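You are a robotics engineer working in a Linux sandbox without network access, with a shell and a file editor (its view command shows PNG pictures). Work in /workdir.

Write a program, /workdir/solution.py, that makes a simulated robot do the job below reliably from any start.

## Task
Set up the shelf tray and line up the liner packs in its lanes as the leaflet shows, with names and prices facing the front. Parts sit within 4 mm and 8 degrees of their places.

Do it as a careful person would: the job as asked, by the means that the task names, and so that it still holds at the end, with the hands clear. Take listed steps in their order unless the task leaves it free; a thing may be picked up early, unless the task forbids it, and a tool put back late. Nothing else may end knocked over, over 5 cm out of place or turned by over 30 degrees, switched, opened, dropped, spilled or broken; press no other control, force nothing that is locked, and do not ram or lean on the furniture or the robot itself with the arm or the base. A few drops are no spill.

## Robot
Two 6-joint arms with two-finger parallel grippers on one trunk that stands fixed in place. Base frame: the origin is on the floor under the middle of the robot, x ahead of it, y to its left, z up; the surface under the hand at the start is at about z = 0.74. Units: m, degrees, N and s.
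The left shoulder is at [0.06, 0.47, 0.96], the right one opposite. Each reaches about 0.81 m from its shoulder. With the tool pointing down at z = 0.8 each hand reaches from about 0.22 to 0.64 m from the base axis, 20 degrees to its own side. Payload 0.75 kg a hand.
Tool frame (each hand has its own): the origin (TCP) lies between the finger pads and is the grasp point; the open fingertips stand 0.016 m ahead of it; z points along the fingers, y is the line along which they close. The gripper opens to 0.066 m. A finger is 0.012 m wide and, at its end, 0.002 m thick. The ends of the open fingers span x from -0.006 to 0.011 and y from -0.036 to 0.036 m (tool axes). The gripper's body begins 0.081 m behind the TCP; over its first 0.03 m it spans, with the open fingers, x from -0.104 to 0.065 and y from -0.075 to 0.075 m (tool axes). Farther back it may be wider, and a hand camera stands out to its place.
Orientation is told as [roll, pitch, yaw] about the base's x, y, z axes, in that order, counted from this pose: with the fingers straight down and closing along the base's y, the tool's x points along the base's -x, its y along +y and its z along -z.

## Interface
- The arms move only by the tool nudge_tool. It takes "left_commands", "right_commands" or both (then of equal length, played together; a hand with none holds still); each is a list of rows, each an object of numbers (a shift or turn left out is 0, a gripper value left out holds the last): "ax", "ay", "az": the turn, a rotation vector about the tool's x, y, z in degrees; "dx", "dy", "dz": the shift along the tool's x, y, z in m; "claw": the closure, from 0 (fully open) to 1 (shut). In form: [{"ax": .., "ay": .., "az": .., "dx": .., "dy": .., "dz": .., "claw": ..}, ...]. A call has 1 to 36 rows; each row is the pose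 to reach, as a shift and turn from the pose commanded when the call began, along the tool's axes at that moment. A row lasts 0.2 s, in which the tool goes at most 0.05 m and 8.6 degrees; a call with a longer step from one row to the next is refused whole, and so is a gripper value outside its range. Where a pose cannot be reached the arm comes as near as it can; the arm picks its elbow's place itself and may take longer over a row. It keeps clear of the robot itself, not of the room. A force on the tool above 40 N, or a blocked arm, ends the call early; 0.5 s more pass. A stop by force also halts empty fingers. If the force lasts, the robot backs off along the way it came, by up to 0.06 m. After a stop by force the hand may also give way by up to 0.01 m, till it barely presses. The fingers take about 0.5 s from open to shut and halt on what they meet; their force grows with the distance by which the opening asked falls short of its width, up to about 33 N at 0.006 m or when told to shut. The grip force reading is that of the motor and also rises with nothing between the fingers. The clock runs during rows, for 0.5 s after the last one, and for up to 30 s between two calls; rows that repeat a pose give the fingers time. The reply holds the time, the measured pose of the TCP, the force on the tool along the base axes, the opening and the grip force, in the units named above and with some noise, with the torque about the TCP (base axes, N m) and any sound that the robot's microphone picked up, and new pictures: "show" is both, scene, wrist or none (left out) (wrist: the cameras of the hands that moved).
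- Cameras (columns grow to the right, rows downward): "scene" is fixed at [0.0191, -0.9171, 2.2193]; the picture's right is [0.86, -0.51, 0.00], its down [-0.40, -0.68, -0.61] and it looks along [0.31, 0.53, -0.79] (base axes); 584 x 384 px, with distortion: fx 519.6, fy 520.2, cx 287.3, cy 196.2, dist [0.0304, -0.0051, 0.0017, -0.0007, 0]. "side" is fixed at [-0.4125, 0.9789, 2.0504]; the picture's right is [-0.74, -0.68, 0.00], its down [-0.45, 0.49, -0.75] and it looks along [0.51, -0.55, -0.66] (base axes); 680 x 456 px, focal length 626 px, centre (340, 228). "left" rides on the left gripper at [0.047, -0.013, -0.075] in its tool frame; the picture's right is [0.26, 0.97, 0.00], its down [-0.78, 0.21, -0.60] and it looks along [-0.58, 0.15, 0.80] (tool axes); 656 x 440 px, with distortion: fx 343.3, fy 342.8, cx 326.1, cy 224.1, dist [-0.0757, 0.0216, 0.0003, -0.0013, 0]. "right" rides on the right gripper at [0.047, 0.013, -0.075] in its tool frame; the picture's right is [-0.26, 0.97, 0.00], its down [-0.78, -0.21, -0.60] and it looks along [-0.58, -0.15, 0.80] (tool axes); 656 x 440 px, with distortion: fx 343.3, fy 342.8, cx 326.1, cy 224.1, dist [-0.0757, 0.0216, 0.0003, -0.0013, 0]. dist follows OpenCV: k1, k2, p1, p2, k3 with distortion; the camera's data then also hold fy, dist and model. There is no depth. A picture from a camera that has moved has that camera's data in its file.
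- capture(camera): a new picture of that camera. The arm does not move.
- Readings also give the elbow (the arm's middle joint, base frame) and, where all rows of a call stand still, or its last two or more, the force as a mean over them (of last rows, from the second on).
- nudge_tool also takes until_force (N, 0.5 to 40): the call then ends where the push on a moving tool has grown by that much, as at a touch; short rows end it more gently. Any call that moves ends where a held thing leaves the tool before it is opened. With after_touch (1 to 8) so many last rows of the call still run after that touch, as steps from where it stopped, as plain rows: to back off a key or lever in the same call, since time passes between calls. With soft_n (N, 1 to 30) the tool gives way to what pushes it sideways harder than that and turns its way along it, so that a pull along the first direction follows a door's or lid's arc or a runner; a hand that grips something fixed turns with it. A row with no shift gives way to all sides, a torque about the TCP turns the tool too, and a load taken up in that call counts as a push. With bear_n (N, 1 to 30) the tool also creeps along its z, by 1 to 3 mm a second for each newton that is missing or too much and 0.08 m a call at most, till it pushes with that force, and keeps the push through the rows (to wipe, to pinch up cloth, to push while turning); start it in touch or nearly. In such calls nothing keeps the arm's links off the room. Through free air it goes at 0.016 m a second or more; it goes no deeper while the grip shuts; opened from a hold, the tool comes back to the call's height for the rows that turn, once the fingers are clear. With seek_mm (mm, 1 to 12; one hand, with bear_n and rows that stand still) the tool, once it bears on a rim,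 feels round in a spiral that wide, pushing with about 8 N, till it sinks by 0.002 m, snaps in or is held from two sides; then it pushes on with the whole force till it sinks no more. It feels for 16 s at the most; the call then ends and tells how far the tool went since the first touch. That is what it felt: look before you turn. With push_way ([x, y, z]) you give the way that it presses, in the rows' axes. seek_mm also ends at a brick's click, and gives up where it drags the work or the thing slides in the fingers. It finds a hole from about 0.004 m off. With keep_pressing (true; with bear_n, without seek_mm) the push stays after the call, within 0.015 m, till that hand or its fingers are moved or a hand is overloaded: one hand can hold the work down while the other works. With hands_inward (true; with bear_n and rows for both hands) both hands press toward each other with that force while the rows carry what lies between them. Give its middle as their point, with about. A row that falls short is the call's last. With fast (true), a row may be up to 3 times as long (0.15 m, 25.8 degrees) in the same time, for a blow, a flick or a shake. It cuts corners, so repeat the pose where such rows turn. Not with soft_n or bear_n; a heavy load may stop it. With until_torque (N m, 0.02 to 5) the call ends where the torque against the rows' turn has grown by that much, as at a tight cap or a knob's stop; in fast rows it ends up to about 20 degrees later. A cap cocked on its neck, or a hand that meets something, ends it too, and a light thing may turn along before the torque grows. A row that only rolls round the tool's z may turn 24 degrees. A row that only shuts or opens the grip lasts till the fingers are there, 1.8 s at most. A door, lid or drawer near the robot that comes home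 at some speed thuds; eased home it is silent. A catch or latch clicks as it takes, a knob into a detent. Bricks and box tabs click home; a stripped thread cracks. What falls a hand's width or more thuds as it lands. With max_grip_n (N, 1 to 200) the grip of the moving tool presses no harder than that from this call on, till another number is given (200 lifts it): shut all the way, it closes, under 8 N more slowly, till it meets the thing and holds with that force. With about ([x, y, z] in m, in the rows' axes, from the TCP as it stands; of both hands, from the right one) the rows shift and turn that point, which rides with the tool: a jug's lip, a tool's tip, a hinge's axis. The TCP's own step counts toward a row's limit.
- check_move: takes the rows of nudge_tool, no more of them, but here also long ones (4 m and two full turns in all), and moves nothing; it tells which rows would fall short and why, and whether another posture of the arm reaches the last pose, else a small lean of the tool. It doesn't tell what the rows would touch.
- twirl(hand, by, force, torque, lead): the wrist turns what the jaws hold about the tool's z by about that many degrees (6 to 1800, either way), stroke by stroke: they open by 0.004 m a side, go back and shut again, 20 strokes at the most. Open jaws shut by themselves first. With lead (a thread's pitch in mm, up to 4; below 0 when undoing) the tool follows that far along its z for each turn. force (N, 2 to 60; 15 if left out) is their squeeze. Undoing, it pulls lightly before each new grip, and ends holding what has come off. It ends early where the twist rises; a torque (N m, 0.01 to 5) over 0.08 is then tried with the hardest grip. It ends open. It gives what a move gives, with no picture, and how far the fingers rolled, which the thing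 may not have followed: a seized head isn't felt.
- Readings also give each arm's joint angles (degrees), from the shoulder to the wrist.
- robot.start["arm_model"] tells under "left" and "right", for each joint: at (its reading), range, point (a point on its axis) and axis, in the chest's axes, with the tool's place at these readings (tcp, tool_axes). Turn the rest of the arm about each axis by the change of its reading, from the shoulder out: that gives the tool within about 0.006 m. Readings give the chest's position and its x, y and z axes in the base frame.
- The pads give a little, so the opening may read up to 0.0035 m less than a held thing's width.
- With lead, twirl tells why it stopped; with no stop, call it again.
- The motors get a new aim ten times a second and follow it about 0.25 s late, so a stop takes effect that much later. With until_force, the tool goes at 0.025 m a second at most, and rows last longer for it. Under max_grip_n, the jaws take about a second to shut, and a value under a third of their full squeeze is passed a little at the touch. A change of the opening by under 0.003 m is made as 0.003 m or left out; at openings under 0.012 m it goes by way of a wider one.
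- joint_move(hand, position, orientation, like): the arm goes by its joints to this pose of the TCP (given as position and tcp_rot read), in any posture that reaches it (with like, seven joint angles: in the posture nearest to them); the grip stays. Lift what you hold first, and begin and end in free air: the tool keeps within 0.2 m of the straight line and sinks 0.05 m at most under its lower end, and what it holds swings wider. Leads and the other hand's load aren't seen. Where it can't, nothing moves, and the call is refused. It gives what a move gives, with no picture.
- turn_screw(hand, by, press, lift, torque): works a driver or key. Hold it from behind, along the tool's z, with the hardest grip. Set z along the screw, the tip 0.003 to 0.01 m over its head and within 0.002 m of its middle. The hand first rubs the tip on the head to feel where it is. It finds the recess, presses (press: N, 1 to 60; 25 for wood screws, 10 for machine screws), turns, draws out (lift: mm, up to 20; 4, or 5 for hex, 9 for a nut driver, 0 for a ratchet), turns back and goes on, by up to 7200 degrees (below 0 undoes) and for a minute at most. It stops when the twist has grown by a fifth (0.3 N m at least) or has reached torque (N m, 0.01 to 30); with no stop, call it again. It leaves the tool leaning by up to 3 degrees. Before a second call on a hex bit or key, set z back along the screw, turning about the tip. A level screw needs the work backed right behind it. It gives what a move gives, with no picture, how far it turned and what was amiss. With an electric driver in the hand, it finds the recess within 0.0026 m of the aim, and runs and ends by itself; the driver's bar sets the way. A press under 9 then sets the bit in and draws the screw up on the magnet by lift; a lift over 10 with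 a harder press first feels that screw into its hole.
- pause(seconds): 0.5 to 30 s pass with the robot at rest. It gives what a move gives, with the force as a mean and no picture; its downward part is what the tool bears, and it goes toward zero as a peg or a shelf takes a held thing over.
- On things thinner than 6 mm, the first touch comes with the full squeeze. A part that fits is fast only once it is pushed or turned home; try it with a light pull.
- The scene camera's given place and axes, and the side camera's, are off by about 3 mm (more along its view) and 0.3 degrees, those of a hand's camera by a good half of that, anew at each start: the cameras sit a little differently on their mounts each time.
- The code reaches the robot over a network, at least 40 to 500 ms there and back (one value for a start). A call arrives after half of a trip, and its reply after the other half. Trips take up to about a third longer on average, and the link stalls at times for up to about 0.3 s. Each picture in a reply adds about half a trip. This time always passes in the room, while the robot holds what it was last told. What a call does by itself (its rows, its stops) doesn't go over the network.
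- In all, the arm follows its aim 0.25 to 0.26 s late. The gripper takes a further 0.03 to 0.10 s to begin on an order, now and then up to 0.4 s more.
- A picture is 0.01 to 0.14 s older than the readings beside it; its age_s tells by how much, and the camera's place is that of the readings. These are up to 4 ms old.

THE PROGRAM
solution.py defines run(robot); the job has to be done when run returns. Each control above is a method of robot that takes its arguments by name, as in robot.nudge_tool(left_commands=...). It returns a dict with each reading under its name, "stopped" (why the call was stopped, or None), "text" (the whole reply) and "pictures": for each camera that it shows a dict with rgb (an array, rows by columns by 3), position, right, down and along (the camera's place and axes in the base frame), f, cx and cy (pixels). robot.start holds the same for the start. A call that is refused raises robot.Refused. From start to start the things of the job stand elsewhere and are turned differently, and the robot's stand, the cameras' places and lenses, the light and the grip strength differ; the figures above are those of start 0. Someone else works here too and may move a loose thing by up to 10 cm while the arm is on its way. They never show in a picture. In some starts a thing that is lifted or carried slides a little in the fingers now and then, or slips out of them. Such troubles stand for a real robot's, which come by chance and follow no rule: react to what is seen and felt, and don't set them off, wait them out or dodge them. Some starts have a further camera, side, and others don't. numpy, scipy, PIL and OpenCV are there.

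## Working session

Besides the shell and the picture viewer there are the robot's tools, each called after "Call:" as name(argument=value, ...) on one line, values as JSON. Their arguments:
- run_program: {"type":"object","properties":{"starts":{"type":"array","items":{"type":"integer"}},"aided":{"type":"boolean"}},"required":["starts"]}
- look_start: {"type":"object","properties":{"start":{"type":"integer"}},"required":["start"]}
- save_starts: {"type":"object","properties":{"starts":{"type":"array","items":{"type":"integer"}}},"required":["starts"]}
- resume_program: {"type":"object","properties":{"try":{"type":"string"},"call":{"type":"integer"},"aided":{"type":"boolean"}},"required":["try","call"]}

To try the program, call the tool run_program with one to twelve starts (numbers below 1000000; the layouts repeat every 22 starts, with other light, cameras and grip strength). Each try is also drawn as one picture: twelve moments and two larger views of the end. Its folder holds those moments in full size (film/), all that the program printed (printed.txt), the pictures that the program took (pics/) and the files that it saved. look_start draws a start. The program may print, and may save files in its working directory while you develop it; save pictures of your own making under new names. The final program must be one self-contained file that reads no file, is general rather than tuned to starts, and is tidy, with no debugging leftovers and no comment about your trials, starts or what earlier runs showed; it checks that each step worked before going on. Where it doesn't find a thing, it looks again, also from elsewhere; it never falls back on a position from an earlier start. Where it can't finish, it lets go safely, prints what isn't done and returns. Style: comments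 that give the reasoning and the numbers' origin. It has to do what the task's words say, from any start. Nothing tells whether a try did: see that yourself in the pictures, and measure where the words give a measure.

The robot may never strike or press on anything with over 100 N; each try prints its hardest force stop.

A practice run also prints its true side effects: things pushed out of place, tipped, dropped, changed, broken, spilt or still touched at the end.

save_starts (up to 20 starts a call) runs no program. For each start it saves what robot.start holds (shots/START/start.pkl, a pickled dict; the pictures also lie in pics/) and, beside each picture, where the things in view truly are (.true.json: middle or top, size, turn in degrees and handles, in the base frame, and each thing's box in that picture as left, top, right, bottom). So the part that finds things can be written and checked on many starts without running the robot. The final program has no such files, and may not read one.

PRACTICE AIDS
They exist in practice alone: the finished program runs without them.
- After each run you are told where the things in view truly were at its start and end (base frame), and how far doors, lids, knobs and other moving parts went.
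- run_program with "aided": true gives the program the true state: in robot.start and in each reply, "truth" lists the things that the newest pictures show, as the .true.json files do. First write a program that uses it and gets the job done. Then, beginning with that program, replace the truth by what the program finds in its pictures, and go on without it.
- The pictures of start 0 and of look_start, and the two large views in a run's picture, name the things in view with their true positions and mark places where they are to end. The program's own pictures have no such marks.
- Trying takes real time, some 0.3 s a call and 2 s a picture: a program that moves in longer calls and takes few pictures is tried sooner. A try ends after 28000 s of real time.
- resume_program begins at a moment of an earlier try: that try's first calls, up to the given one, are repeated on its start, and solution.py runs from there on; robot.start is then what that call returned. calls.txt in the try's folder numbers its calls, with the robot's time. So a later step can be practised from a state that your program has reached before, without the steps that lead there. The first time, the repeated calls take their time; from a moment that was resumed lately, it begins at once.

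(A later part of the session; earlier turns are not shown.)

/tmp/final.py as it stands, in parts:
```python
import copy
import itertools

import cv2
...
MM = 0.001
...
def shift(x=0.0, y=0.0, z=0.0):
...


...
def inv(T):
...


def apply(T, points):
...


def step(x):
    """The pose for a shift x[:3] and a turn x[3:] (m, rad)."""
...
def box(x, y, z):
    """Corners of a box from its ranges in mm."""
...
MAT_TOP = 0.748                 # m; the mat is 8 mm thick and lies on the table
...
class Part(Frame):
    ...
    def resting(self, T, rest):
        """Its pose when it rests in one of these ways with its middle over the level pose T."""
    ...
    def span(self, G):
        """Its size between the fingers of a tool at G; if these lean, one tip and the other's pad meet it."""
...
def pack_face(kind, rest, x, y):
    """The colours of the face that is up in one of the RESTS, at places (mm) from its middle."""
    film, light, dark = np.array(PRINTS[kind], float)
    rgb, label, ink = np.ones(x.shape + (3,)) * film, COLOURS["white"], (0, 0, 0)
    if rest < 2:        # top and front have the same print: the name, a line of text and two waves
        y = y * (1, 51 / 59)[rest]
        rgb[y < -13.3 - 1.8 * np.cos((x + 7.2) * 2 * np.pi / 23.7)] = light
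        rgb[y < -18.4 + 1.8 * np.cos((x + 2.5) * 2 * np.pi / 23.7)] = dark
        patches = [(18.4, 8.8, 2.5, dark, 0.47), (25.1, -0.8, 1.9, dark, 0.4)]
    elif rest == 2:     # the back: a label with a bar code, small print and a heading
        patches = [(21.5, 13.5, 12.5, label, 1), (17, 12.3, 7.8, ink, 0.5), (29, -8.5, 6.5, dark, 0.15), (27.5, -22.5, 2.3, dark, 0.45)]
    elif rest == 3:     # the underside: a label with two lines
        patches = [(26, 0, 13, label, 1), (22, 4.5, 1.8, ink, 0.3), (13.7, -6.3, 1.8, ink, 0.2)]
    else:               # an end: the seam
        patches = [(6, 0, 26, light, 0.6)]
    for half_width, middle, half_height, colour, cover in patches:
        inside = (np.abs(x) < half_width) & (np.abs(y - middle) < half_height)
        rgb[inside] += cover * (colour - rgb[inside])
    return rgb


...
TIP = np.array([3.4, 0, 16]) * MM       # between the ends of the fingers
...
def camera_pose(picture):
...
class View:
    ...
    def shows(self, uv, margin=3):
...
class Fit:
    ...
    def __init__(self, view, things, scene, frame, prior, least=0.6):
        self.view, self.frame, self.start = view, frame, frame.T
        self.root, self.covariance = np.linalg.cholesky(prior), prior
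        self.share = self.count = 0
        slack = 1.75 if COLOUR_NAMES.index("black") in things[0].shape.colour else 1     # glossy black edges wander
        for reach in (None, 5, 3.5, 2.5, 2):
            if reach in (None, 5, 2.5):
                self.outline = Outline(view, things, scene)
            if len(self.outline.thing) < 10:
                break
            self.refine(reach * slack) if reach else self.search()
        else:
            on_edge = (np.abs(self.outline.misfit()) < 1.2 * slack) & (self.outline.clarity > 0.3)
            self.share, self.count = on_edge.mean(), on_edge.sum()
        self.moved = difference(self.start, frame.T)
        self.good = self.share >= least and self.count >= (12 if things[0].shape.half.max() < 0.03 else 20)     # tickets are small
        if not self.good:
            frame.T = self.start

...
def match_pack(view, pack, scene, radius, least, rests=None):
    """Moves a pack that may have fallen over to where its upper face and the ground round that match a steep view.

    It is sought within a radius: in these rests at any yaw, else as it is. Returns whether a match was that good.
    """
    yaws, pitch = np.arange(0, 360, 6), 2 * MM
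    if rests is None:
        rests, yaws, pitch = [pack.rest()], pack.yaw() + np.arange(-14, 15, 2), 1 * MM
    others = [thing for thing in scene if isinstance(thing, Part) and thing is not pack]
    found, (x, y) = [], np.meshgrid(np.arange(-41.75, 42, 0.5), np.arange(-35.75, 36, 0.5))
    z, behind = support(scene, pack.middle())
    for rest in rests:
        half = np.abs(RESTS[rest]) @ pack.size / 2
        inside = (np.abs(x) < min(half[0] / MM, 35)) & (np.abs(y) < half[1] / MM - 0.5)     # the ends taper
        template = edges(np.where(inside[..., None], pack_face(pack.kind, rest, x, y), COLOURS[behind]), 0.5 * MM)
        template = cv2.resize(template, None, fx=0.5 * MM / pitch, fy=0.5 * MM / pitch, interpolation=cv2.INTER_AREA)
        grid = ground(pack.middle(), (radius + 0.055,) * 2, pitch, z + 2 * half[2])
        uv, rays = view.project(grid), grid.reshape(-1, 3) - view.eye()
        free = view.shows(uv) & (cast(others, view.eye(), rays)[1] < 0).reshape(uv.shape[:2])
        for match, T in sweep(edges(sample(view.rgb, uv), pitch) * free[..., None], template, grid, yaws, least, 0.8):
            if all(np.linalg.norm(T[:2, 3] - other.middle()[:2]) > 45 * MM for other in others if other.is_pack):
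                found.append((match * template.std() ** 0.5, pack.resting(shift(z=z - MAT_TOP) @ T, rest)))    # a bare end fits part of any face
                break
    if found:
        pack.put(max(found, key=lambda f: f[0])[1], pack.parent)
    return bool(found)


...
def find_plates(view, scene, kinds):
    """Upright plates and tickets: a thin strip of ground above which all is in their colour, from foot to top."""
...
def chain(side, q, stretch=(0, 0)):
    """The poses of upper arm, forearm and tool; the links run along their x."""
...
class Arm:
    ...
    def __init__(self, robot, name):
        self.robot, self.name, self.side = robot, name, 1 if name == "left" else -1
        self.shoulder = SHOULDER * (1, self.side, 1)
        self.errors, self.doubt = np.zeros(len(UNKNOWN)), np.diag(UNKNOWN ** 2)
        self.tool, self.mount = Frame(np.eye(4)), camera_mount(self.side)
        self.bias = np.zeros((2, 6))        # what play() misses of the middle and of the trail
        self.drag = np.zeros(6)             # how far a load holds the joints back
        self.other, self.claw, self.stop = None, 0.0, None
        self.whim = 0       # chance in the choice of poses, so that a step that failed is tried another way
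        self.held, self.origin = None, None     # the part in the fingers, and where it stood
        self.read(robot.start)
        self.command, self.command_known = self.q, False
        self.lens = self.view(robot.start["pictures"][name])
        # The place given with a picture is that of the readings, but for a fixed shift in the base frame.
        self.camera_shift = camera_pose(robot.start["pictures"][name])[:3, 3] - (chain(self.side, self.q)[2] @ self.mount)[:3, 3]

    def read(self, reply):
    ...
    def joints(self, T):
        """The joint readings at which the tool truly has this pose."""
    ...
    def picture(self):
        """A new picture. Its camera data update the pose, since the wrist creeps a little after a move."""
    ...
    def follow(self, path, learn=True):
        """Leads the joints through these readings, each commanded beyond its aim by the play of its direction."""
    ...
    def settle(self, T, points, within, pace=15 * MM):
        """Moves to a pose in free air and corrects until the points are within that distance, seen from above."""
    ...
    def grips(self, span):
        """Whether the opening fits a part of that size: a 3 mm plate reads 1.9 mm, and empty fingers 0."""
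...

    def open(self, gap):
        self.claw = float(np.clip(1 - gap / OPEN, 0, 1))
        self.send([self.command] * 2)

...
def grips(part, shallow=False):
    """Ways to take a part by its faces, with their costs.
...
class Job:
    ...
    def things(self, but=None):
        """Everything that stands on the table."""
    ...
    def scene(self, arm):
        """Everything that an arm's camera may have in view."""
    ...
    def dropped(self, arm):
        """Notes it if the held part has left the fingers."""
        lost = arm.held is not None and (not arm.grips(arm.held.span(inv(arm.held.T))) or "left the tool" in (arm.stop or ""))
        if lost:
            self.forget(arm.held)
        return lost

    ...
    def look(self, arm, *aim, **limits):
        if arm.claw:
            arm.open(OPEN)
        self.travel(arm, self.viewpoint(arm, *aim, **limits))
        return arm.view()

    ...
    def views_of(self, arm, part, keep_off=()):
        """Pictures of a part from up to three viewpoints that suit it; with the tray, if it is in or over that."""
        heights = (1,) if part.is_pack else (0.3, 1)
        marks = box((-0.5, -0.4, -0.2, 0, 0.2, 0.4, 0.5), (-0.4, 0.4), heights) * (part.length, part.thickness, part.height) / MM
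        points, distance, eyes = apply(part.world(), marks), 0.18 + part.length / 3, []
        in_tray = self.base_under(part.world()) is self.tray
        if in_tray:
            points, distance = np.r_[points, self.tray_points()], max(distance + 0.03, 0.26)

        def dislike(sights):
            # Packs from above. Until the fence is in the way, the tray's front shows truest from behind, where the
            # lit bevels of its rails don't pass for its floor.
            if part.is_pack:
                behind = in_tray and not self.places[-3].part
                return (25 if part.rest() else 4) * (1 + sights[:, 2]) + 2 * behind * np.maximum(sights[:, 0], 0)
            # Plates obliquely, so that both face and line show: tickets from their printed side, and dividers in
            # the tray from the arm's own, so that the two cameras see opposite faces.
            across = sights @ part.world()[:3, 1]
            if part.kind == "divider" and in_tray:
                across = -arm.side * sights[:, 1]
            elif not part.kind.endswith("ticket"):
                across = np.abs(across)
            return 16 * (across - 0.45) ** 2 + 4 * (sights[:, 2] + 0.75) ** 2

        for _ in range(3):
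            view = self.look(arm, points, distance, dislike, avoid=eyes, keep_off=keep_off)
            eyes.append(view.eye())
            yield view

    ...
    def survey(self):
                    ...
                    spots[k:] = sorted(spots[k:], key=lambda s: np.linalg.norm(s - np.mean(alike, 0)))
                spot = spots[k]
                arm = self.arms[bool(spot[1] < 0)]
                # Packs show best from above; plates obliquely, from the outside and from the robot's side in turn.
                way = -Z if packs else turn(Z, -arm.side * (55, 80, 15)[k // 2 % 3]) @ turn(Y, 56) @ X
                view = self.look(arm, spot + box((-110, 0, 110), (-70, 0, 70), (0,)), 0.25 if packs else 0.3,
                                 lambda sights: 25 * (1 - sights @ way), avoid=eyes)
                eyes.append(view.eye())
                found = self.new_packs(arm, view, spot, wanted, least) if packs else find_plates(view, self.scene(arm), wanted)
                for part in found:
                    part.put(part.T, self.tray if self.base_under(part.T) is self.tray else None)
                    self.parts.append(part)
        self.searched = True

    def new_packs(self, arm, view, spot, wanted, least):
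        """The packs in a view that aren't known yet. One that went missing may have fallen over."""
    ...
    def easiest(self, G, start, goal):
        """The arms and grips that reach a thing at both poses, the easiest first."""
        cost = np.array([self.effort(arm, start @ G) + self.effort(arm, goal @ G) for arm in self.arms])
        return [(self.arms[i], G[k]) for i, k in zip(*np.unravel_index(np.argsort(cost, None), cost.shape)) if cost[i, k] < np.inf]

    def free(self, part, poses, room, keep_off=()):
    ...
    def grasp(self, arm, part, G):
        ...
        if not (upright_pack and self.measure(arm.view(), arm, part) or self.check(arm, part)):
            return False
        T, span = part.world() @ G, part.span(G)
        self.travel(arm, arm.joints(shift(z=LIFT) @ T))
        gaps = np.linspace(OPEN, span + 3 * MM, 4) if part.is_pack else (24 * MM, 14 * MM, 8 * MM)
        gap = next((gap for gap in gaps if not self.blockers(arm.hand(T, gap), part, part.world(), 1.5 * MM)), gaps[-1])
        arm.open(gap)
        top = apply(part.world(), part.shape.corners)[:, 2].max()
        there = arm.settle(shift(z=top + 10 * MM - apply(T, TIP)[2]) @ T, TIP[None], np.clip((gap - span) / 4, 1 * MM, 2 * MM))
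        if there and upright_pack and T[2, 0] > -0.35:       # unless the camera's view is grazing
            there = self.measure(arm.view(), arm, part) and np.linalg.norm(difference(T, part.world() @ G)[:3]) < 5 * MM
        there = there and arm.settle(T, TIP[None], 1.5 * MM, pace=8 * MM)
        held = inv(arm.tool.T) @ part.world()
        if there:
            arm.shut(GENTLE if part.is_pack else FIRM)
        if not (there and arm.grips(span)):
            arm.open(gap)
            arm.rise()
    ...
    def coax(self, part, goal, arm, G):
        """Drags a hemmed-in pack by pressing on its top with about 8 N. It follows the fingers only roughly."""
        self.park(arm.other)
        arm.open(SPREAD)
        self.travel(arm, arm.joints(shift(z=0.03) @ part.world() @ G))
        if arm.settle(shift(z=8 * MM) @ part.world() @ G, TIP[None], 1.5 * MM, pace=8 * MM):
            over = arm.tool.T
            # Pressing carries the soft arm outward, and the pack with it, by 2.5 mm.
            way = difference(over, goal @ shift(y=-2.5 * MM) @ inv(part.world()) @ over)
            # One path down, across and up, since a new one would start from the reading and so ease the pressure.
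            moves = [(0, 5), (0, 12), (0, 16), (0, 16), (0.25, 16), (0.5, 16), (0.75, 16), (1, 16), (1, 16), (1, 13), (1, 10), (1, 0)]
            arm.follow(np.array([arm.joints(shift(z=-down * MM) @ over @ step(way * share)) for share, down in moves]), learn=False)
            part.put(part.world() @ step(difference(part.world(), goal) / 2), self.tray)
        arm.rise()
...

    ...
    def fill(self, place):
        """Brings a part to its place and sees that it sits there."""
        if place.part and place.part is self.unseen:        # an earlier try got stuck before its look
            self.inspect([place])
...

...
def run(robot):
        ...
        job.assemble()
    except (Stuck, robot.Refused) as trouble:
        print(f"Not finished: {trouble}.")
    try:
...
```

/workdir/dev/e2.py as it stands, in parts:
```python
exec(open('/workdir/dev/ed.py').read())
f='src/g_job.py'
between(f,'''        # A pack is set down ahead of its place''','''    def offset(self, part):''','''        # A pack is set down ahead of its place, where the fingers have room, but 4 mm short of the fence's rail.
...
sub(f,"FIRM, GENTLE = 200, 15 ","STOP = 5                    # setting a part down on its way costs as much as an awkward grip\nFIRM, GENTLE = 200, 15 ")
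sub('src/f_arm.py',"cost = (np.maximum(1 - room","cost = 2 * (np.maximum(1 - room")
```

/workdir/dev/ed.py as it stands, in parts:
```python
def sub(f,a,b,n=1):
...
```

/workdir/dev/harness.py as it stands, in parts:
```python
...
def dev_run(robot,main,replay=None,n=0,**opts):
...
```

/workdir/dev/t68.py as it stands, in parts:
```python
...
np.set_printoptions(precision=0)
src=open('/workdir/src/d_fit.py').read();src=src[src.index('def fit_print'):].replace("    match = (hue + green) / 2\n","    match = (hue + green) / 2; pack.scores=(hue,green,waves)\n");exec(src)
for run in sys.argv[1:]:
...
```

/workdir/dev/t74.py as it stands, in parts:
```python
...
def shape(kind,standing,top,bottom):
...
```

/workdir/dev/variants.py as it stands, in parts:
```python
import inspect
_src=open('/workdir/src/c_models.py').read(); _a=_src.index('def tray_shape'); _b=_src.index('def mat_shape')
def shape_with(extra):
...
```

```bash
cd /workdir && sed -i 's/arm\.open(/arm.open_to(/g; s/def open(self, gap)/def open_to(self, gap)/' src/*.py && python3 - <<'E'
import sys; sys.path.insert(0,'dev')
from ed import *
sub('src/a_geo.py','''import copy
import itertools
''','''"""Sets up the shelf tray and stocks its lanes as the leaflet shows.

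The joint readings are off by more than the 4 mm asked for, so the hands' cameras do the measuring: models of
the tray and the parts are fitted to their pictures, first to calibrate the arms and then to judge each part
against the tray in the same picture. The tray is drawn nearer for the back plate, the dividers and the packs,
and is pushed back to where it stood before the fence and the tickets go in.
"""

import itertools
''') if 'copy.' not in open('/tmp/final.py').read().replace('.copy(','') else print('copy is used')
sub('src/c_models.py','''        patches = [(21.5, 13.5, 12.5, label, 1), (17, 12.3, 7.8, ink, 0.5), (29, -8.5, 6.5, dark, 0.15), (27.5, -22.5, 2.3, dark, 0.45)]''',
'''        patches = [(21.5, 13.5, 12.5, label, 1), (17, 12.3, 7.8, ink, 0.5),
                   (29, -8.5, 6.5, dark, 0.15), (27.5, -22.5, 2.3, dark, 0.45)]''')
sub('src/d_fit.py','''        self.good = self.share >= least and self.count >= (12 if things[0].shape.half.max() < 0.03 else 20)     # tickets are small
''','''        enough = 12 if things[0].shape.half.max() < 0.03 else 20        # tickets are small
        self.good = self.share >= least and self.count >= enough
''')
sub('src/e_find.py','''                found.append((match * template.std() ** 0.5, pack.resting(shift(z=z - MAT_TOP) @ T, rest)))    # a bare end fits part of any face
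''','''                # A bare end fits part of any face, so a face counts the more, the more there is on it.
                found.append((match * template.std() ** 0.5, pack.resting(shift(z=z - MAT_TOP) @ T, rest)))
''')
sub('src/f_arm.py','''        self.camera_shift = camera_pose(robot.start["pictures"][name])[:3, 3] - (chain(self.side, self.q)[2] @ self.mount)[:3, 3]
''','''        given = camera_pose(robot.start["pictures"][name])
        self.camera_shift = given[:3, 3] - (chain(self.side, self.q)[2] @ self.mount)[:3, 3]
''')
sub('src/g_job.py','''        lost = arm.held is not None and (not arm.grips(arm.held.span(inv(arm.held.T))) or "left the tool" in (arm.stop or ""))
''','''        told = "left the tool" in (arm.stop or "")
        lost = arm.held is not None and (told or not arm.grips(arm.held.span(inv(arm.held.T))))
''')
sub('src/g_job.py','''        marks = box((-0.5, -0.4, -0.2, 0, 0.2, 0.4, 0.5), (-0.4, 0.4), heights) * (part.length, part.thickness, part.height) / MM
''','''        marks = box((-0.5, -0.4, -0.2, 0, 0.2, 0.4, 0.5), (-0.4, 0.4), heights) * part.size / MM
''')
sub('src/g_job.py','''                found = self.new_packs(arm, view, spot, wanted, least) if packs else find_plates(view, self.scene(arm), wanted)
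''','''                found = (self.new_packs(arm, view, spot, wanted, least) if packs
                         else find_plates(view, self.scene(arm), wanted))
''')
sub('src/g_job.py','''        return [(self.arms[i], G[k]) for i, k in zip(*np.unravel_index(np.argsort(cost, None), cost.shape)) if cost[i, k] < np.inf]
''','''        order = zip(*np.unravel_index(np.argsort(cost, None), cost.shape))
        return [(self.arms[i], G[k]) for i, k in order if cost[i, k] < np.inf]
''')
sub('src/g_job.py','''        there = arm.settle(shift(z=top + 10 * MM - apply(T, TIP)[2]) @ T, TIP[None], np.clip((gap - span) / 4, 1 * MM, 2 * MM))
''','''        over = shift(z=top + 10 * MM - apply(T, TIP)[2]) @ T
        there = arm.settle(over, TIP[None], np.clip((gap - span) / 4, 1 * MM, 2 * MM))
''')
sub('src/g_job.py','''            moves = [(0, 5), (0, 12), (0, 16), (0, 16), (0.25, 16), (0.5, 16), (0.75, 16), (1, 16), (1, 16), (1, 13), (1, 10), (1, 0)]
            arm.follow(np.array([arm.joints(shift(z=-down * MM) @ over @ step(way * share)) for share, down in moves]), learn=False)
''','''            shares = (0, 0, 0, 0, 0.25, 0.5, 0.75, 1, 1, 1, 1, 1)
            depths = (5, 12, 16, 16, 16, 16, 16, 16, 16, 13, 10, 0)
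            path = [shift(z=-depth * MM) @ over @ step(way * share) for share, depth in zip(shares, depths)]
            arm.follow(np.array([arm.joints(T) for T in path]), learn=False)
''')
sub('src/g_job.py','''    except (Stuck, robot.Refused) as trouble:
        print(f"Not finished: {trouble}.")''','''    except Exception as trouble:        # whatever the reason, the hands still have to let go safely
        print(f"Not finished: {trouble}.")''')
sub('src/g_job.py','''# an earlier try got stuck before its look''','''# the step got stuck after the release, before its look''')
E
grep -n "copy" src/*.py; head -16 src/a_geo.py
```

```text
src/g_job.py:757:            aim = goal.world().copy()
"""Sets up the shelf tray and stocks its lanes as the leaflet shows.

The joint readings are off by more than the 4 mm asked for, so the hands' cameras do the measuring: models of
the tray and the parts are fitted to their pictures, first to calibrate the arms and then to judge each part
against the tray in the same picture. The tray is drawn nearer for the back plate, the dividers and the packs,
and is pushed back to where it stood before the fence and the tickets go in.
"""

import itertools

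import cv2
import numpy as np
from scipy.optimize import least_squares
from scipy.spatial import ConvexHull
from scipy.spatial.transform import Rotation
```

```bash
cd /workdir && cat > dev/t120.py <<'E'
exec(open('/workdir/dev/off.py').read())
os.chdir('/tmp'); dev_run(None,main,replay=sys.argv[1],n=10**6,quiet=10**6)
E
(python3 dev/t120.py 048_start96 > /tmp/r1.txt 2>&1 &) ; python3 dev/t120.py 048_start98; sleep 20; cat /tmp/r1.txt
```

```text
All parts are in their places.
calls 802 time 2049.2 cpu 121
All parts are in their places.
calls 849 time 2223.2 cpu 156
```

```bash
cd /workdir && cat src/[a-z]_*.py > solution.py && cp -r src old/src_final && python3 -c "import ast;ast.parse(open('solution.py').read())" && md5sum solution.py && wc -l solution.py && tail -16 solution.py
```

```text
6849c99ccce7b5074595dac2b320dcd5  solution.py
2046 solution.py


def run(robot):
    job = Job(robot)
    try:
        job.assemble()
    except Exception as trouble:        # whatever the reason, the hands still have to let go safely
        print(f"Not finished: {trouble}.")
    try:
        job.free_hands()
        for arm in job.arms:
            job.park(arm)
    except (Stuck, robot.Refused) as trouble:
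        print(f"The hands aren't back at rest: {trouble}.")
    open_places = [place.kind for place in job.places if not place.filled()]
    print(f"Not in place: {', '.join(open_places)}." if open_places else "All parts are in their places.")
```

Call:
run_program(starts=[107,108,109,110,111,112,113,114,115,116,117,118], aided=false)

```text
start 107: the program ran to its end; ended at 1989 s after 854 calls; force stops 0; side effects: none; picture: runs/049_start107/film.png
truly, at the start (base frame, m): lane divider middle [0.588, -0.16, 0.769], turned -90.0 degrees; lane divider middle [0.588, -0.21, 0.769], turned -90.0 degrees; lane divider middle [0.588, -0.26, 0.769], turned -90.0 degrees; tall back plate middle [0.588, -0.314, 0.783], turned 0.0 degrees; low front fence middle [0.588, -0.37, 0.767], turned 0.0 degrees; plain liner pack middle [0.658, 0.375, 0.778], turned -86.0 degrees; plain liner pack middle [0.658, 0.165, 0.778], turned -86.0 degrees; plain liner pack middle [0.539, 0.26, 0.778], turned -140.0 degrees; plain liner pack middle [0.448, 0.27, 0.778], turned -93.0 degrees; price ticket middle [0.418, -0.31, 0.766], turned -90.0 degrees; rose liner pack middle [0.658, 0.27, 0.778], turned -96.0 degrees; rose liner pack middle [0.548, 0.392, 0.778], turned -64.0 degrees; rose liner pack middle [0.553, 0.165, 0.778], turned -91.0 degrees; rose liner pack middle [0.448, 0.165, 0.778], turned -96.0 degrees; price ticket middle [0.418, -0.2, 0.766], turned -90.0 degrees; shelf tray middle [0.55, 0.0, 0.757], turned -90.0 degrees
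truly, at the end (base frame, m): lane divider middle [0.559, 0.089, 0.775], turned -90.0 degrees; lane divider middle [0.558, 0.0, 0.775], turned -90.0 degrees; lane divider middle [0.558, -0.088, 0.775], turned -90.0 degrees; tall back plate middle [0.688, 0.0, 0.789], turned 90.0 degrees; low front fence middle [0.43, 0.0, 0.773], turned 90.0 degrees; plain liner pack middle [0.53, 0.044, 0.784], turned -90.0 degrees; plain liner pack middle [0.47, 0.046, 0.784], turned -90.0 degrees; plain liner pack middle [0.588, 0.043, 0.784], turned -90.0 degrees; plain liner pack middle [0.646, 0.045, 0.784], turned -90.0 degrees; price ticket middle [0.415, 0.045, 0.772], turned -90.0 degrees; rose liner pack middle [0.472, -0.043, 0.784], turned -91.0 degrees; rose liner pack middle [0.529, -0.044, 0.784], turned -89.0 degrees; rose liner pack middle [0.588, -0.043, 0.784], turned -90.0 degrees; rose liner pack middle [0.647, -0.045, 0.784], turned -90.0 degrees; price ticket middle [0.415, -0.044, 0.772], turned -90.0 degrees; security tag middle [0.248, -0.69, 0.75], turned -110.0 degrees
All parts are in their places.

start 108: the program ran to its end; ended at 1172 s after 449 calls; force stops 0; side effects: none; picture: runs/049_start108/film.png
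truly, at the start (base frame, m): lane divider middle [0.588, -0.11, 0.769], turned -90.0 degrees; lane divider middle [0.588, -0.16, 0.769], turned -90.0 degrees; lane divider middle [0.588, -0.21, 0.769], turned -90.0 degrees; tall back plate middle [0.588, -0.264, 0.783], turned 0.0 degrees; low front fence middle [0.588, -0.32, 0.767], turned 0.0 degrees; plain liner pack middle [0.658, 0.425, 0.778], turned -86.0 degrees; plain liner pack middle [0.658, 0.215, 0.778], turned -86.0 degrees; plain liner pack middle [0.553, 0.32, 0.778], turned -90.0 degrees; plain liner pack middle [0.448, 0.32, 0.778], turned -93.0 degrees; price ticket middle [0.418, -0.26, 0.766], turned -90.0 degrees; rose liner pack middle [0.658, 0.32, 0.778], turned -96.0 degrees; rose liner pack middle [0.553, 0.425, 0.778], turned -92.0 degrees; rose liner pack middle [0.553, 0.215, 0.778], turned -91.0 degrees; rose liner pack middle [0.448, 0.215, 0.778], turned -96.0 degrees; price ticket middle [0.418, -0.15, 0.766], turned -90.0 degrees; shelf tray middle [0.55, 0.05, 0.757], turned -90.0 degrees
truly, at the end (base frame, m): lane divider middle [0.435, 0.138, 0.775], turned 90.0 degrees; lane divider middle [0.436, 0.05, 0.775], turned -90.0 degrees; lane divider middle [0.435, -0.038, 0.775], turned -90.0 degrees; tall back plate middle [0.565, 0.05, 0.789], turned 90.0 degrees; low front fence middle [0.588, -0.32, 0.767], turned 0.0 degrees; plain liner pack middle [0.407, 0.094, 0.784], turned -90.0 degrees; plain liner pack middle [0.605, 0.202, 0.773], turned -91.0 degrees; plain liner pack middle [0.465, 0.095, 0.784], turned -90.0 degrees; plain liner pack middle [0.522, 0.093, 0.784], turned -90.0 degrees; price ticket middle [0.418, -0.26, 0.766], turned -90.0 degrees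; rose liner pack middle [0.658, 0.32, 0.778], turned -96.0 degrees; rose liner pack middle [0.553, 0.425, 0.778], turned -92.0 degrees; rose liner pack middle [0.547, 0.216, 0.778], turned -89.0 degrees; rose liner pack middle [0.448, 0.215, 0.778], turned -96.0 degrees; price ticket middle [0.418, -0.15, 0.766], turned -90.0 degrees; security tag middle [0.248, -0.64, 0.75], turned -110.0 degrees
Not finished: the plain pack is out of reach.
Not in place: plain pack, rose pack, rose pack, rose pack, rose pack, fence, plain ticket, rose ticket.

start 109: the program ran to its end; ended at 2381 s after 945 calls; force stops 0; side effects: none; picture: runs/049_start109/film.png
truly, at the start (base frame, m): lane divider middle [0.588, -0.11, 0.769], turned -90.0 degrees; lane divider middle [0.588, -0.16, 0.769], turned -90.0 degrees; lane divider middle [0.588, -0.21, 0.769], turned -90.0 degrees; tall back plate middle [0.588, -0.264, 0.783], turned 0.0 degrees; low front fence middle [0.588, -0.32, 0.767], turned 0.0 degrees; plain liner pack middle [0.658, 0.425, 0.778], turned -86.0 degrees; plain liner pack middle [0.658, 0.215, 0.778], turned -86.0 degrees; plain liner pack middle [0.553, 0.32, 0.778], turned -90.0 degrees; plain liner pack middle [0.448, 0.32, 0.778], turned -93.0 degrees; price ticket middle [0.418, -0.26, 0.766], turned -90.0 degrees; rose liner pack middle [0.658, 0.32, 0.778], turned -96.0 degrees; rose liner pack middle [0.553, 0.425, 0.778], turned -92.0 degrees; rose liner pack middle [0.553, 0.215, 0.778], turned -91.0 degrees; rose liner pack middle [0.448, 0.215, 0.778], turned -96.0 degrees; price ticket middle [0.418, -0.15, 0.766], turned -90.0 degrees; shelf tray middle [0.55, 0.05, 0.757], turned -90.0 degrees
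truly, at the end (base frame, m): lane divider middle [0.558, 0.05, 0.775], turned -90.0 degrees; lane divider middle [0.558, -0.039, 0.775], turned -90.0 degrees; lane divider middle [0.559, 0.138, 0.775], turned -90.0 degrees; tall back plate middle [0.688, 0.049, 0.789], turned 90.0 degrees; low front fence middle [0.431, 0.05, 0.773], turned 90.0 degrees; plain liner pack middle [0.531, 0.093, 0.784], turned -90.0 degrees; plain liner pack middle [0.472, 0.093, 0.784], turned -90.0 degrees; plain liner pack middle [0.649, 0.094, 0.784], turned -90.0 degrees; plain liner pack middle [0.589, 0.092, 0.784], turned -90.0 degrees; price ticket middle [0.415, 0.095, 0.772], turned -90.0 degrees; rose liner pack middle [0.587, 0.004, 0.784], turned -90.0 degrees; rose liner pack middle [0.646, 0.004, 0.784], turned -90.0 degrees; rose liner pack middle [0.472, 0.007, 0.784], turned -90.0 degrees; rose liner pack middle [0.528, 0.006, 0.784], turned -90.0 degrees; price ticket middle [0.415, 0.007, 0.772], turned -90.0 degrees; security tag middle [0.248, -0.64, 0.75], turned -110.0 degrees
All parts are in their places.

start 110: the program ran to its end; ended at 1955 s after 814 calls; force stops 0; side effects: none; picture: runs/049_start110/film.png
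truly, at the start (base frame, m): lane divider middle [0.588, -0.11, 0.769], turned -90.0 degrees; lane divider middle [0.588, -0.16, 0.769], turned -90.0 degrees; lane divider middle [0.588, -0.21, 0.769], turned -90.0 degrees; tall back plate middle [0.588, -0.264, 0.783], turned 0.0 degrees; low front fence middle [0.588, -0.32, 0.767], turned 0.0 degrees; plain liner pack middle [0.641, 0.423, 0.778], turned -109.0 degrees; plain liner pack middle [0.658, 0.215, 0.778], turned -86.0 degrees; plain liner pack middle [0.553, 0.32, 0.778], turned -90.0 degrees; plain liner pack middle [0.434, 0.328, 0.778], turned 33.0 degrees; price ticket middle [0.418, -0.26, 0.766], turned -90.0 degrees; rose liner pack middle [0.658, 0.32, 0.778], turned -96.0 degrees; rose liner pack middle [0.553, 0.425, 0.778], turned -92.0 degrees; rose liner pack middle [0.553, 0.215, 0.778], turned -91.0 degrees; rose liner pack middle [0.448, 0.215, 0.778], turned -96.0 degrees; price ticket middle [0.418, -0.15, 0.766], turned -90.0 degrees; shelf tray middle [0.55, 0.05, 0.757], turned -90.0 degrees
truly, at the end (base frame, m): lane divider middle [0.557, 0.052, 0.775], turned -90.0 degrees; lane divider middle [0.556, 0.139, 0.775], turned -90.0 degrees; lane divider middle [0.558, -0.036, 0.775], turned -90.0 degrees; tall back plate middle [0.686, 0.051, 0.789], turned 90.0 degrees; low front fence middle [0.429, 0.05, 0.773], turned 90.0 degrees; plain liner pack middle [0.527, 0.096, 0.784], turned -89.0 degrees; plain liner pack middle [0.47, 0.094, 0.784], turned -89.0 degrees; plain liner pack middle [0.644, 0.095, 0.784], turned -89.0 degrees; plain liner pack middle [0.585, 0.096, 0.784], turned -89.0 degrees; price ticket middle [0.413, 0.094, 0.772], turned -90.0 degrees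; rose liner pack middle [0.469, 0.007, 0.784], turned -89.0 degrees; rose liner pack middle [0.646, 0.006, 0.784], turned -90.0 degrees; rose liner pack middle [0.527, 0.007, 0.784], turned -90.0 degrees; rose liner pack middle [0.586, 0.008, 0.784], turned -90.0 degrees; price ticket middle [0.413, 0.007, 0.772], turned -90.0 degrees; security tag middle [0.248, -0.64, 0.75], turned -110.0 degrees
All parts are in their places.

start 111: the program ran to its end; ended at 2068 s after 924 calls; force stops 0; side effects: none; picture: runs/049_start111/film.png
truly, at the start (base frame, m): lane divider middle [0.588, -0.16, 0.769], turned -90.0 degrees; lane divider middle [0.588, -0.21, 0.769], turned -90.0 degrees; lane divider middle [0.588, -0.26, 0.769], turned -90.0 degrees; tall back plate middle [0.588, -0.314, 0.783], turned 0.0 degrees; low front fence middle [0.588, -0.37, 0.767], turned 0.0 degrees; plain liner pack middle [0.656, 0.391, 0.778], turned 136.0 degrees; plain liner pack middle [0.658, 0.165, 0.778], turned -86.0 degrees; plain liner pack middle [0.561, 0.28, 0.778], turned 83.0 degrees; plain liner pack middle [0.448, 0.27, 0.778], turned -93.0 degrees; price ticket middle [0.418, -0.31, 0.766], turned -90.0 degrees; rose liner pack middle [0.658, 0.27, 0.778], turned -96.0 degrees; rose liner pack middle [0.569, 0.384, 0.778], turned 87.0 degrees; rose liner pack middle [0.553, 0.165, 0.778], turned -91.0 degrees; rose liner pack middle [0.448, 0.165, 0.778], turned -96.0 degrees; price ticket middle [0.418, -0.2, 0.766], turned -90.0 degrees; shelf tray middle [0.55, 0.0, 0.757], turned -90.0 degrees
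truly, at the end (base frame, m): lane divider middle [0.56, 0.089, 0.775], turned -90.0 degrees; lane divider middle [0.56, 0.002, 0.775], turned -90.0 degrees; lane divider middle [0.559, -0.086, 0.775], turned -90.0 degrees; tall back plate middle [0.689, 0.001, 0.789], turned 90.0 degrees; low front fence middle [0.432, 0.001, 0.773], turned 90.0 degrees; plain liner pack middle [0.53, 0.047, 0.784], turned -90.0 degrees; plain liner pack middle [0.473, 0.045, 0.784], turned -90.0 degrees; plain liner pack middle [0.588, 0.045, 0.784], turned -90.0 degrees; plain liner pack middle [0.649, 0.045, 0.784], turned -89.0 degrees; price ticket middle [0.416, 0.047, 0.772], turned -90.0 degrees; rose liner pack middle [0.471, -0.044, 0.784], turned -89.0 degrees; rose liner pack middle [0.589, -0.043, 0.784], turned -90.0 degrees; rose liner pack middle [0.531, -0.044, 0.784], turned -90.0 degrees; rose liner pack middle [0.648, -0.044, 0.784], turned -90.0 degrees; price ticket middle [0.416, -0.042, 0.772], turned -90.0 degrees; security tag middle [0.248, -0.69, 0.75], turned -110.0 degrees
All parts are in their places.

start 112: the program ran to its end; ended at 1832 s after 782 calls; force stops 0; side effects: none; picture: runs/049_start112/film.png
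truly, at the start (base frame, m): lane divider middle [0.588, -0.16, 0.769], turned -90.0 degrees; lane divider middle [0.588, -0.21, 0.769], turned -90.0 degrees; lane divider middle [0.588, -0.26, 0.769], turned -90.0 degrees; tall back plate middle [0.588, -0.313, 0.783], turned 0.0 degrees; low front fence middle [0.588, -0.37, 0.767], turned 0.0 degrees; plain liner pack middle [0.658, 0.375, 0.778], turned -86.0 degrees; plain liner pack middle [0.666, 0.16, 0.778], turned -168.0 degrees; plain liner pack middle [0.557, 0.26, 0.778], turned 127.0 degrees; plain liner pack middle [0.461, 0.273, 0.778], turned -119.0 degrees; price ticket middle [0.418, -0.31, 0.766], turned -90.0 degrees; rose liner pack middle [0.658, 0.27, 0.778], turned -96.0 degrees; rose liner pack middle [0.57, 0.392, 0.778], turned 134.0 degrees; rose liner pack middle [0.553, 0.165, 0.778], turned -91.0 degrees; rose liner pack middle [0.448, 0.165, 0.778], turned -96.0 degrees; price ticket middle [0.418, -0.2, 0.766], turned -90.0 degrees; shelf tray middle [0.55, 0.0, 0.757], turned -90.0 degrees
truly, at the end (base frame, m): lane divider middle [0.557, 0.088, 0.775], turned -90.0 degrees; lane divider middle [0.557, 0.0, 0.775], turned -90.0 degrees; lane divider middle [0.556, -0.088, 0.775], turned -90.0 degrees; tall back plate middle [0.686, 0.001, 0.789], turned 90.0 degrees; low front fence middle [0.429, -0.001, 0.773], turned 90.0 degrees; plain liner pack middle [0.526, 0.044, 0.784], turned -89.0 degrees; plain liner pack middle [0.47, 0.043, 0.784], turned -89.0 degrees; plain liner pack middle [0.585, 0.044, 0.784], turned -89.0 degrees; plain liner pack middle [0.644, 0.042, 0.784], turned -89.0 degrees; price ticket middle [0.413, 0.044, 0.772], turned -90.0 degrees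; rose liner pack middle [0.468, -0.045, 0.784], turned -89.0 degrees; rose liner pack middle [0.586, -0.044, 0.784], turned -90.0 degrees; rose liner pack middle [0.529, -0.045, 0.784], turned -89.0 degrees; rose liner pack middle [0.645, -0.043, 0.784], turned -89.0 degrees; price ticket middle [0.413, -0.044, 0.772], turned -90.0 degrees; security tag middle [0.248, -0.69, 0.75], turned -110.0 degrees
All parts are in their places.

start 113: the program ran to its end; ended at 2406 s after 891 calls; force stops 0; side effects: none; picture: runs/049_start113/film.png
truly, at the start (base frame, m): lane divider middle [0.588, -0.16, 0.769], turned -90.0 degrees; lane divider middle [0.588, -0.21, 0.769], turned -90.0 degrees; lane divider middle [0.588, -0.26, 0.769], turned -90.0 degrees; tall back plate middle [0.588, -0.314, 0.783], turned 0.0 degrees; low front fence middle [0.588, -0.37, 0.767], turned 0.0 degrees; plain liner pack middle [0.658, 0.375, 0.778], turned -86.0 degrees; plain liner pack middle [0.658, 0.165, 0.778], turned -86.0 degrees; plain liner pack middle [0.553, 0.27, 0.778], turned -90.0 degrees; plain liner pack middle [0.448, 0.27, 0.778], turned -93.0 degrees; price ticket middle [0.418, -0.31, 0.766], turned -90.0 degrees; rose liner pack middle [0.658, 0.27, 0.778], turned -96.0 degrees; rose liner pack middle [0.553, 0.375, 0.778], turned -92.0 degrees; rose liner pack middle [0.552, 0.145, 0.778], turned 173.0 degrees; rose liner pack middle [0.448, 0.165, 0.778], turned -96.0 degrees; price ticket middle [0.418, -0.2, 0.766], turned -90.0 degrees; shelf tray middle [0.55, 0.0, 0.757], turned -90.0 degrees
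truly, at the end (base frame, m): lane divider middle [0.559, 0.085, 0.775], turned -91.0 degrees; lane divider middle [0.558, -0.002, 0.775], turned -91.0 degrees; lane divider middle [0.557, -0.09, 0.775], turned -91.0 degrees; tall back plate middle [0.688, -0.004, 0.789], turned 89.0 degrees; low front fence middle [0.431, -0.002, 0.773], turned 89.0 degrees; plain liner pack middle [0.53, 0.041, 0.784], turned -90.0 degrees; plain liner pack middle [0.471, 0.041, 0.784], turned -90.0 degrees; plain liner pack middle [0.649, 0.038, 0.784], turned -91.0 degrees; plain liner pack middle [0.588, 0.04, 0.784], turned -90.0 degrees; price ticket middle [0.415, 0.043, 0.772], turned -91.0 degrees; rose liner pack middle [0.53, -0.045, 0.784], turned -91.0 degrees; rose liner pack middle [0.645, -0.049, 0.784], turned -91.0 degrees; rose liner pack middle [0.469, -0.047, 0.784], turned -91.0 degrees; rose liner pack middle [0.588, -0.047, 0.784], turned -91.0 degrees; price ticket middle [0.414, -0.046, 0.772], turned -91.0 degrees; security tag middle [0.248, -0.69, 0.75], turned -110.0 degrees
All parts are in their places.

start 114: the program ran to its end; ended at 1971 s after 807 calls; force stops 0; side effects: none; picture: runs/049_start114/film.png
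truly, at the start (base frame, m): lane divider middle [0.588, -0.11, 0.769], turned -90.0 degrees; lane divider middle [0.588, -0.16, 0.769], turned -90.0 degrees; lane divider middle [0.588, -0.21, 0.769], turned -90.0 degrees; tall back plate middle [0.588, -0.263, 0.783], turned 0.0 degrees; low front fence middle [0.588, -0.32, 0.767], turned 0.0 degrees; plain liner pack middle [0.658, 0.425, 0.778], turned -86.0 degrees; plain liner pack middle [0.632, 0.226, 0.778], turned -176.0 degrees; plain liner pack middle [0.568, 0.319, 0.778], turned -156.0 degrees; plain liner pack middle [0.434, 0.328, 0.778], turned -120.0 degrees; price ticket middle [0.418, -0.26, 0.766], turned -90.0 degrees; rose liner pack middle [0.658, 0.32, 0.778], turned -96.0 degrees; rose liner pack middle [0.542, 0.444, 0.778], turned -37.0 degrees; rose liner pack middle [0.553, 0.215, 0.778], turned -91.0 degrees; rose liner pack middle [0.448, 0.215, 0.778], turned -96.0 degrees; price ticket middle [0.418, -0.15, 0.766], turned -90.0 degrees; shelf tray middle [0.55, 0.05, 0.757], turned -90.0 degrees
truly, at the end (base frame, m): lane divider middle [0.558, 0.05, 0.775], turned -90.0 degrees; lane divider middle [0.558, -0.038, 0.775], turned -90.0 degrees; lane divider middle [0.557, 0.138, 0.775], turned -90.0 degrees; tall back plate middle [0.686, 0.05, 0.789], turned 90.0 degrees; low front fence middle [0.429, 0.049, 0.773], turned 90.0 degrees; plain liner pack middle [0.467, 0.094, 0.784], turned -89.0 degrees; plain liner pack middle [0.527, 0.096, 0.784], turned -89.0 degrees; plain liner pack middle [0.585, 0.094, 0.784], turned -89.0 degrees; plain liner pack middle [0.645, 0.095, 0.784], turned -89.0 degrees; price ticket middle [0.413, 0.093, 0.772], turned -90.0 degrees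; rose liner pack middle [0.468, 0.005, 0.784], turned -90.0 degrees; rose liner pack middle [0.586, 0.007, 0.784], turned -89.0 degrees; rose liner pack middle [0.647, 0.006, 0.784], turned -89.0 degrees; rose liner pack middle [0.529, 0.006, 0.784], turned -90.0 degrees; price ticket middle [0.414, 0.005, 0.772], turned -90.0 degrees; security tag middle [0.248, -0.64, 0.75], turned -110.0 degrees
All parts are in their places.

start 115: the program ran to its end; ended at 2005 s after 865 calls; force stops 0; side effects: none; picture: runs/049_start115/film.png
truly, at the start (base frame, m): lane divider middle [0.588, -0.11, 0.769], turned -90.0 degrees; lane divider middle [0.588, -0.16, 0.769], turned -90.0 degrees; lane divider middle [0.588, -0.21, 0.769], turned -90.0 degrees; tall back plate middle [0.588, -0.264, 0.783], turned 0.0 degrees; low front fence middle [0.588, -0.32, 0.767], turned 0.0 degrees; plain liner pack middle [0.658, 0.425, 0.778], turned -86.0 degrees; plain liner pack middle [0.64, 0.22, 0.778], turned 49.0 degrees; plain liner pack middle [0.553, 0.329, 0.778], turned -44.0 degrees; plain liner pack middle [0.448, 0.32, 0.778], turned -93.0 degrees; price ticket middle [0.418, -0.26, 0.766], turned -90.0 degrees; rose liner pack middle [0.675, 0.312, 0.778], turned -169.0 degrees; rose liner pack middle [0.553, 0.425, 0.778], turned -92.0 degrees; rose liner pack middle [0.553, 0.215, 0.778], turned -91.0 degrees; rose liner pack middle [0.448, 0.215, 0.778], turned -96.0 degrees; price ticket middle [0.418, -0.15, 0.766], turned -90.0 degrees
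truly, at the end (base frame, m): lane divider middle [0.56, 0.053, 0.775], turned -90.0 degrees; lane divider middle [0.56, -0.037, 0.775], turned -90.0 degrees; lane divider middle [0.559, 0.141, 0.775], turned -90.0 degrees; tall back plate middle [0.689, 0.052, 0.789], turned 90.0 degrees; low front fence middle [0.432, 0.052, 0.773], turned 90.0 degrees; plain liner pack middle [0.531, 0.098, 0.784], turned -90.0 degrees; plain liner pack middle [0.47, 0.098, 0.784], turned -90.0 degrees; plain liner pack middle [0.647, 0.097, 0.784], turned -89.0 degrees; plain liner pack middle [0.591, 0.096, 0.784], turned -89.0 degrees; price ticket middle [0.416, 0.097, 0.772], turned -90.0 degrees; rose liner pack middle [0.472, 0.009, 0.784], turned -90.0 degrees; rose liner pack middle [0.59, 0.008, 0.784], turned -90.0 degrees; rose liner pack middle [0.648, 0.009, 0.784], turned -90.0 degrees; rose liner pack middle [0.532, 0.007, 0.784], turned -90.0 degrees; price ticket middle [0.416, 0.009, 0.772], turned -90.0 degrees; security tag middle [0.248, -0.64, 0.75], turned -110.0 degrees
All parts are in their places.

start 116: the program ran to its end; ended at 1979 s after 818 calls; force stops 0; side effects: none; picture: runs/049_start116/film.png
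truly, at the start (base frame, m): lane divider middle [0.588, -0.11, 0.769], turned -90.0 degrees; lane divider middle [0.588, -0.16, 0.769], turned -90.0 degrees; lane divider middle [0.588, -0.21, 0.769], turned -90.0 degrees; tall back plate middle [0.588, -0.264, 0.783], turned 0.0 degrees; low front fence middle [0.588, -0.32, 0.767], turned 0.0 degrees; plain liner pack middle [0.658, 0.425, 0.778], turned -86.0 degrees; plain liner pack middle [0.658, 0.215, 0.778], turned -86.0 degrees; plain liner pack middle [0.553, 0.32, 0.778], turned -90.0 degrees; plain liner pack middle [0.448, 0.32, 0.778], turned -93.0 degrees; price ticket middle [0.418, -0.26, 0.766], turned -90.0 degrees; rose liner pack middle [0.658, 0.32, 0.778], turned -96.0 degrees; rose liner pack middle [0.553, 0.425, 0.778], turned -92.0 degrees; rose liner pack middle [0.572, 0.226, 0.778], turned -149.0 degrees; rose liner pack middle [0.448, 0.215, 0.778], turned -96.0 degrees; price ticket middle [0.418, -0.15, 0.766], turned -90.0 degrees; shelf tray middle [0.55, 0.05, 0.757], turned -90.0 degrees
truly, at the end (base frame, m): lane divider middle [0.557, -0.039, 0.775], turned -90.0 degrees; lane divider middle [0.557, 0.05, 0.775], turned -90.0 degrees; lane divider middle [0.558, 0.137, 0.775], turned -90.0 degrees; tall back plate middle [0.687, 0.048, 0.789], turned 90.0 degrees; low front fence middle [0.43, 0.049, 0.773], turned 90.0 degrees; plain liner pack middle [0.527, 0.092, 0.784], turned -90.0 degrees; plain liner pack middle [0.47, 0.093, 0.784], turned -90.0 degrees; plain liner pack middle [0.645, 0.092, 0.784], turned -90.0 degrees; plain liner pack middle [0.588, 0.093, 0.784], turned -90.0 degrees; price ticket middle [0.414, 0.094, 0.772], turned -90.0 degrees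; rose liner pack middle [0.471, 0.006, 0.784], turned -90.0 degrees; rose liner pack middle [0.589, 0.005, 0.784], turned -91.0 degrees; rose liner pack middle [0.529, 0.005, 0.784], turned -90.0 degrees; rose liner pack middle [0.645, 0.004, 0.784], turned -90.0 degrees; price ticket middle [0.414, 0.005, 0.772], turned -90.0 degrees; security tag middle [0.248, -0.64, 0.75], turned -110.0 degrees
All parts are in their places.

start 117: the program ran to its end; ended at 2204 s after 821 calls; force stops 0; side effects: none; picture: runs/049_start117/film.png
truly, at the start (base frame, m): lane divider middle [0.588, -0.11, 0.769], turned -90.0 degrees; lane divider middle [0.588, -0.16, 0.769], turned -90.0 degrees; lane divider middle [0.588, -0.21, 0.769], turned -90.0 degrees; tall back plate middle [0.588, -0.264, 0.783], turned 0.0 degrees; low front fence middle [0.588, -0.32, 0.767], turned 0.0 degrees; plain liner pack middle [0.658, 0.425, 0.778], turned -86.0 degrees; plain liner pack middle [0.645, 0.198, 0.778], turned 9.0 degrees; plain liner pack middle [0.553, 0.32, 0.778], turned -90.0 degrees; plain liner pack middle [0.448, 0.32, 0.778], turned -93.0 degrees; price ticket middle [0.418, -0.26, 0.766], turned -90.0 degrees; rose liner pack middle [0.658, 0.32, 0.778], turned -96.0 degrees; rose liner pack middle [0.55, 0.444, 0.778], turned 5.0 degrees; rose liner pack middle [0.553, 0.215, 0.778], turned -91.0 degrees; rose liner pack middle [0.448, 0.215, 0.778], turned -96.0 degrees; price ticket middle [0.418, -0.15, 0.766], turned -90.0 degrees; shelf tray middle [0.55, 0.05, 0.757], turned -90.0 degrees
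truly, at the end (base frame, m): lane divider middle [0.558, 0.051, 0.775], turned -90.0 degrees; lane divider middle [0.558, -0.037, 0.775], turned -90.0 degrees; lane divider middle [0.559, 0.139, 0.775], turned -90.0 degrees; tall back plate middle [0.688, 0.05, 0.789], turned 90.0 degrees; low front fence middle [0.43, 0.05, 0.773], turned 90.0 degrees; plain liner pack middle [0.471, 0.094, 0.784], turned -89.0 degrees; plain liner pack middle [0.53, 0.094, 0.784], turned -89.0 degrees; plain liner pack middle [0.646, 0.093, 0.784], turned -90.0 degrees; plain liner pack middle [0.587, 0.094, 0.784], turned -90.0 degrees; price ticket middle [0.415, 0.094, 0.772], turned -90.0 degrees; rose liner pack middle [0.471, 0.006, 0.784], turned -90.0 degrees; rose liner pack middle [0.53, 0.007, 0.784], turned -90.0 degrees; rose liner pack middle [0.646, 0.005, 0.784], turned -90.0 degrees; rose liner pack middle [0.588, 0.006, 0.784], turned -90.0 degrees; price ticket middle [0.415, 0.007, 0.772], turned -90.0 degrees; security tag middle [0.248, -0.64, 0.75], turned -110.0 degrees
All parts are in their places.

start 118: the program ran to its end; ended at 1634 s after 711 calls; force stops 0; side effects: none; picture: runs/049_start118/film.png
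truly, at the start (base frame, m): lane divider middle [0.588, -0.11, 0.769], turned -90.0 degrees; lane divider middle [0.588, -0.16, 0.769], turned -90.0 degrees; lane divider middle [0.588, -0.21, 0.769], turned -90.0 degrees; tall back plate middle [0.588, -0.264, 0.783], turned 0.0 degrees; low front fence middle [0.588, -0.32, 0.767], turned 0.0 degrees; plain liner pack middle [0.657, 0.414, 0.778], turned -101.0 degrees; plain liner pack middle [0.658, 0.215, 0.778], turned -86.0 degrees; plain liner pack middle [0.54, 0.328, 0.778], turned 13.0 degrees; plain liner pack middle [0.448, 0.32, 0.778], turned -93.0 degrees; price ticket middle [0.418, -0.26, 0.766], turned -90.0 degrees; rose liner pack middle [0.658, 0.32, 0.778], turned -96.0 degrees; rose liner pack middle [0.553, 0.425, 0.778], turned -92.0 degrees; rose liner pack middle [0.553, 0.215, 0.778], turned -91.0 degrees; rose liner pack middle [0.448, 0.215, 0.778], turned -96.0 degrees; price ticket middle [0.418, -0.15, 0.766], turned -90.0 degrees; shelf tray middle [0.55, 0.05, 0.757], turned -90.0 degrees
truly, at the end (base frame, m): lane divider middle [0.558, 0.136, 0.775], turned -90.0 degrees; lane divider middle [0.558, 0.048, 0.775], turned -90.0 degrees; lane divider middle [0.558, -0.04, 0.775], turned -90.0 degrees; tall back plate middle [0.687, 0.048, 0.789], turned 90.0 degrees; low front fence middle [0.43, 0.047, 0.773], turned 90.0 degrees; plain liner pack middle [0.527, 0.093, 0.784], turned -89.0 degrees; plain liner pack middle [0.469, 0.092, 0.784], turned -89.0 degrees; plain liner pack middle [0.644, 0.09, 0.784], turned -89.0 degrees; plain liner pack middle [0.586, 0.093, 0.784], turned -89.0 degrees; price ticket middle [0.415, 0.092, 0.772], turned -90.0 degrees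; rose liner pack middle [0.469, 0.005, 0.784], turned -90.0 degrees; rose liner pack middle [0.528, 0.003, 0.784], turned -90.0 degrees; rose liner pack middle [0.646, 0.003, 0.784], turned -89.0 degrees; rose liner pack middle [0.587, 0.003, 0.784], turned -90.0 degrees; price ticket middle [0.414, 0.004, 0.772], turned -90.0 degrees; security tag middle [0.248, -0.64, 0.75], turned -110.0 degrees
All parts are in their places.
```

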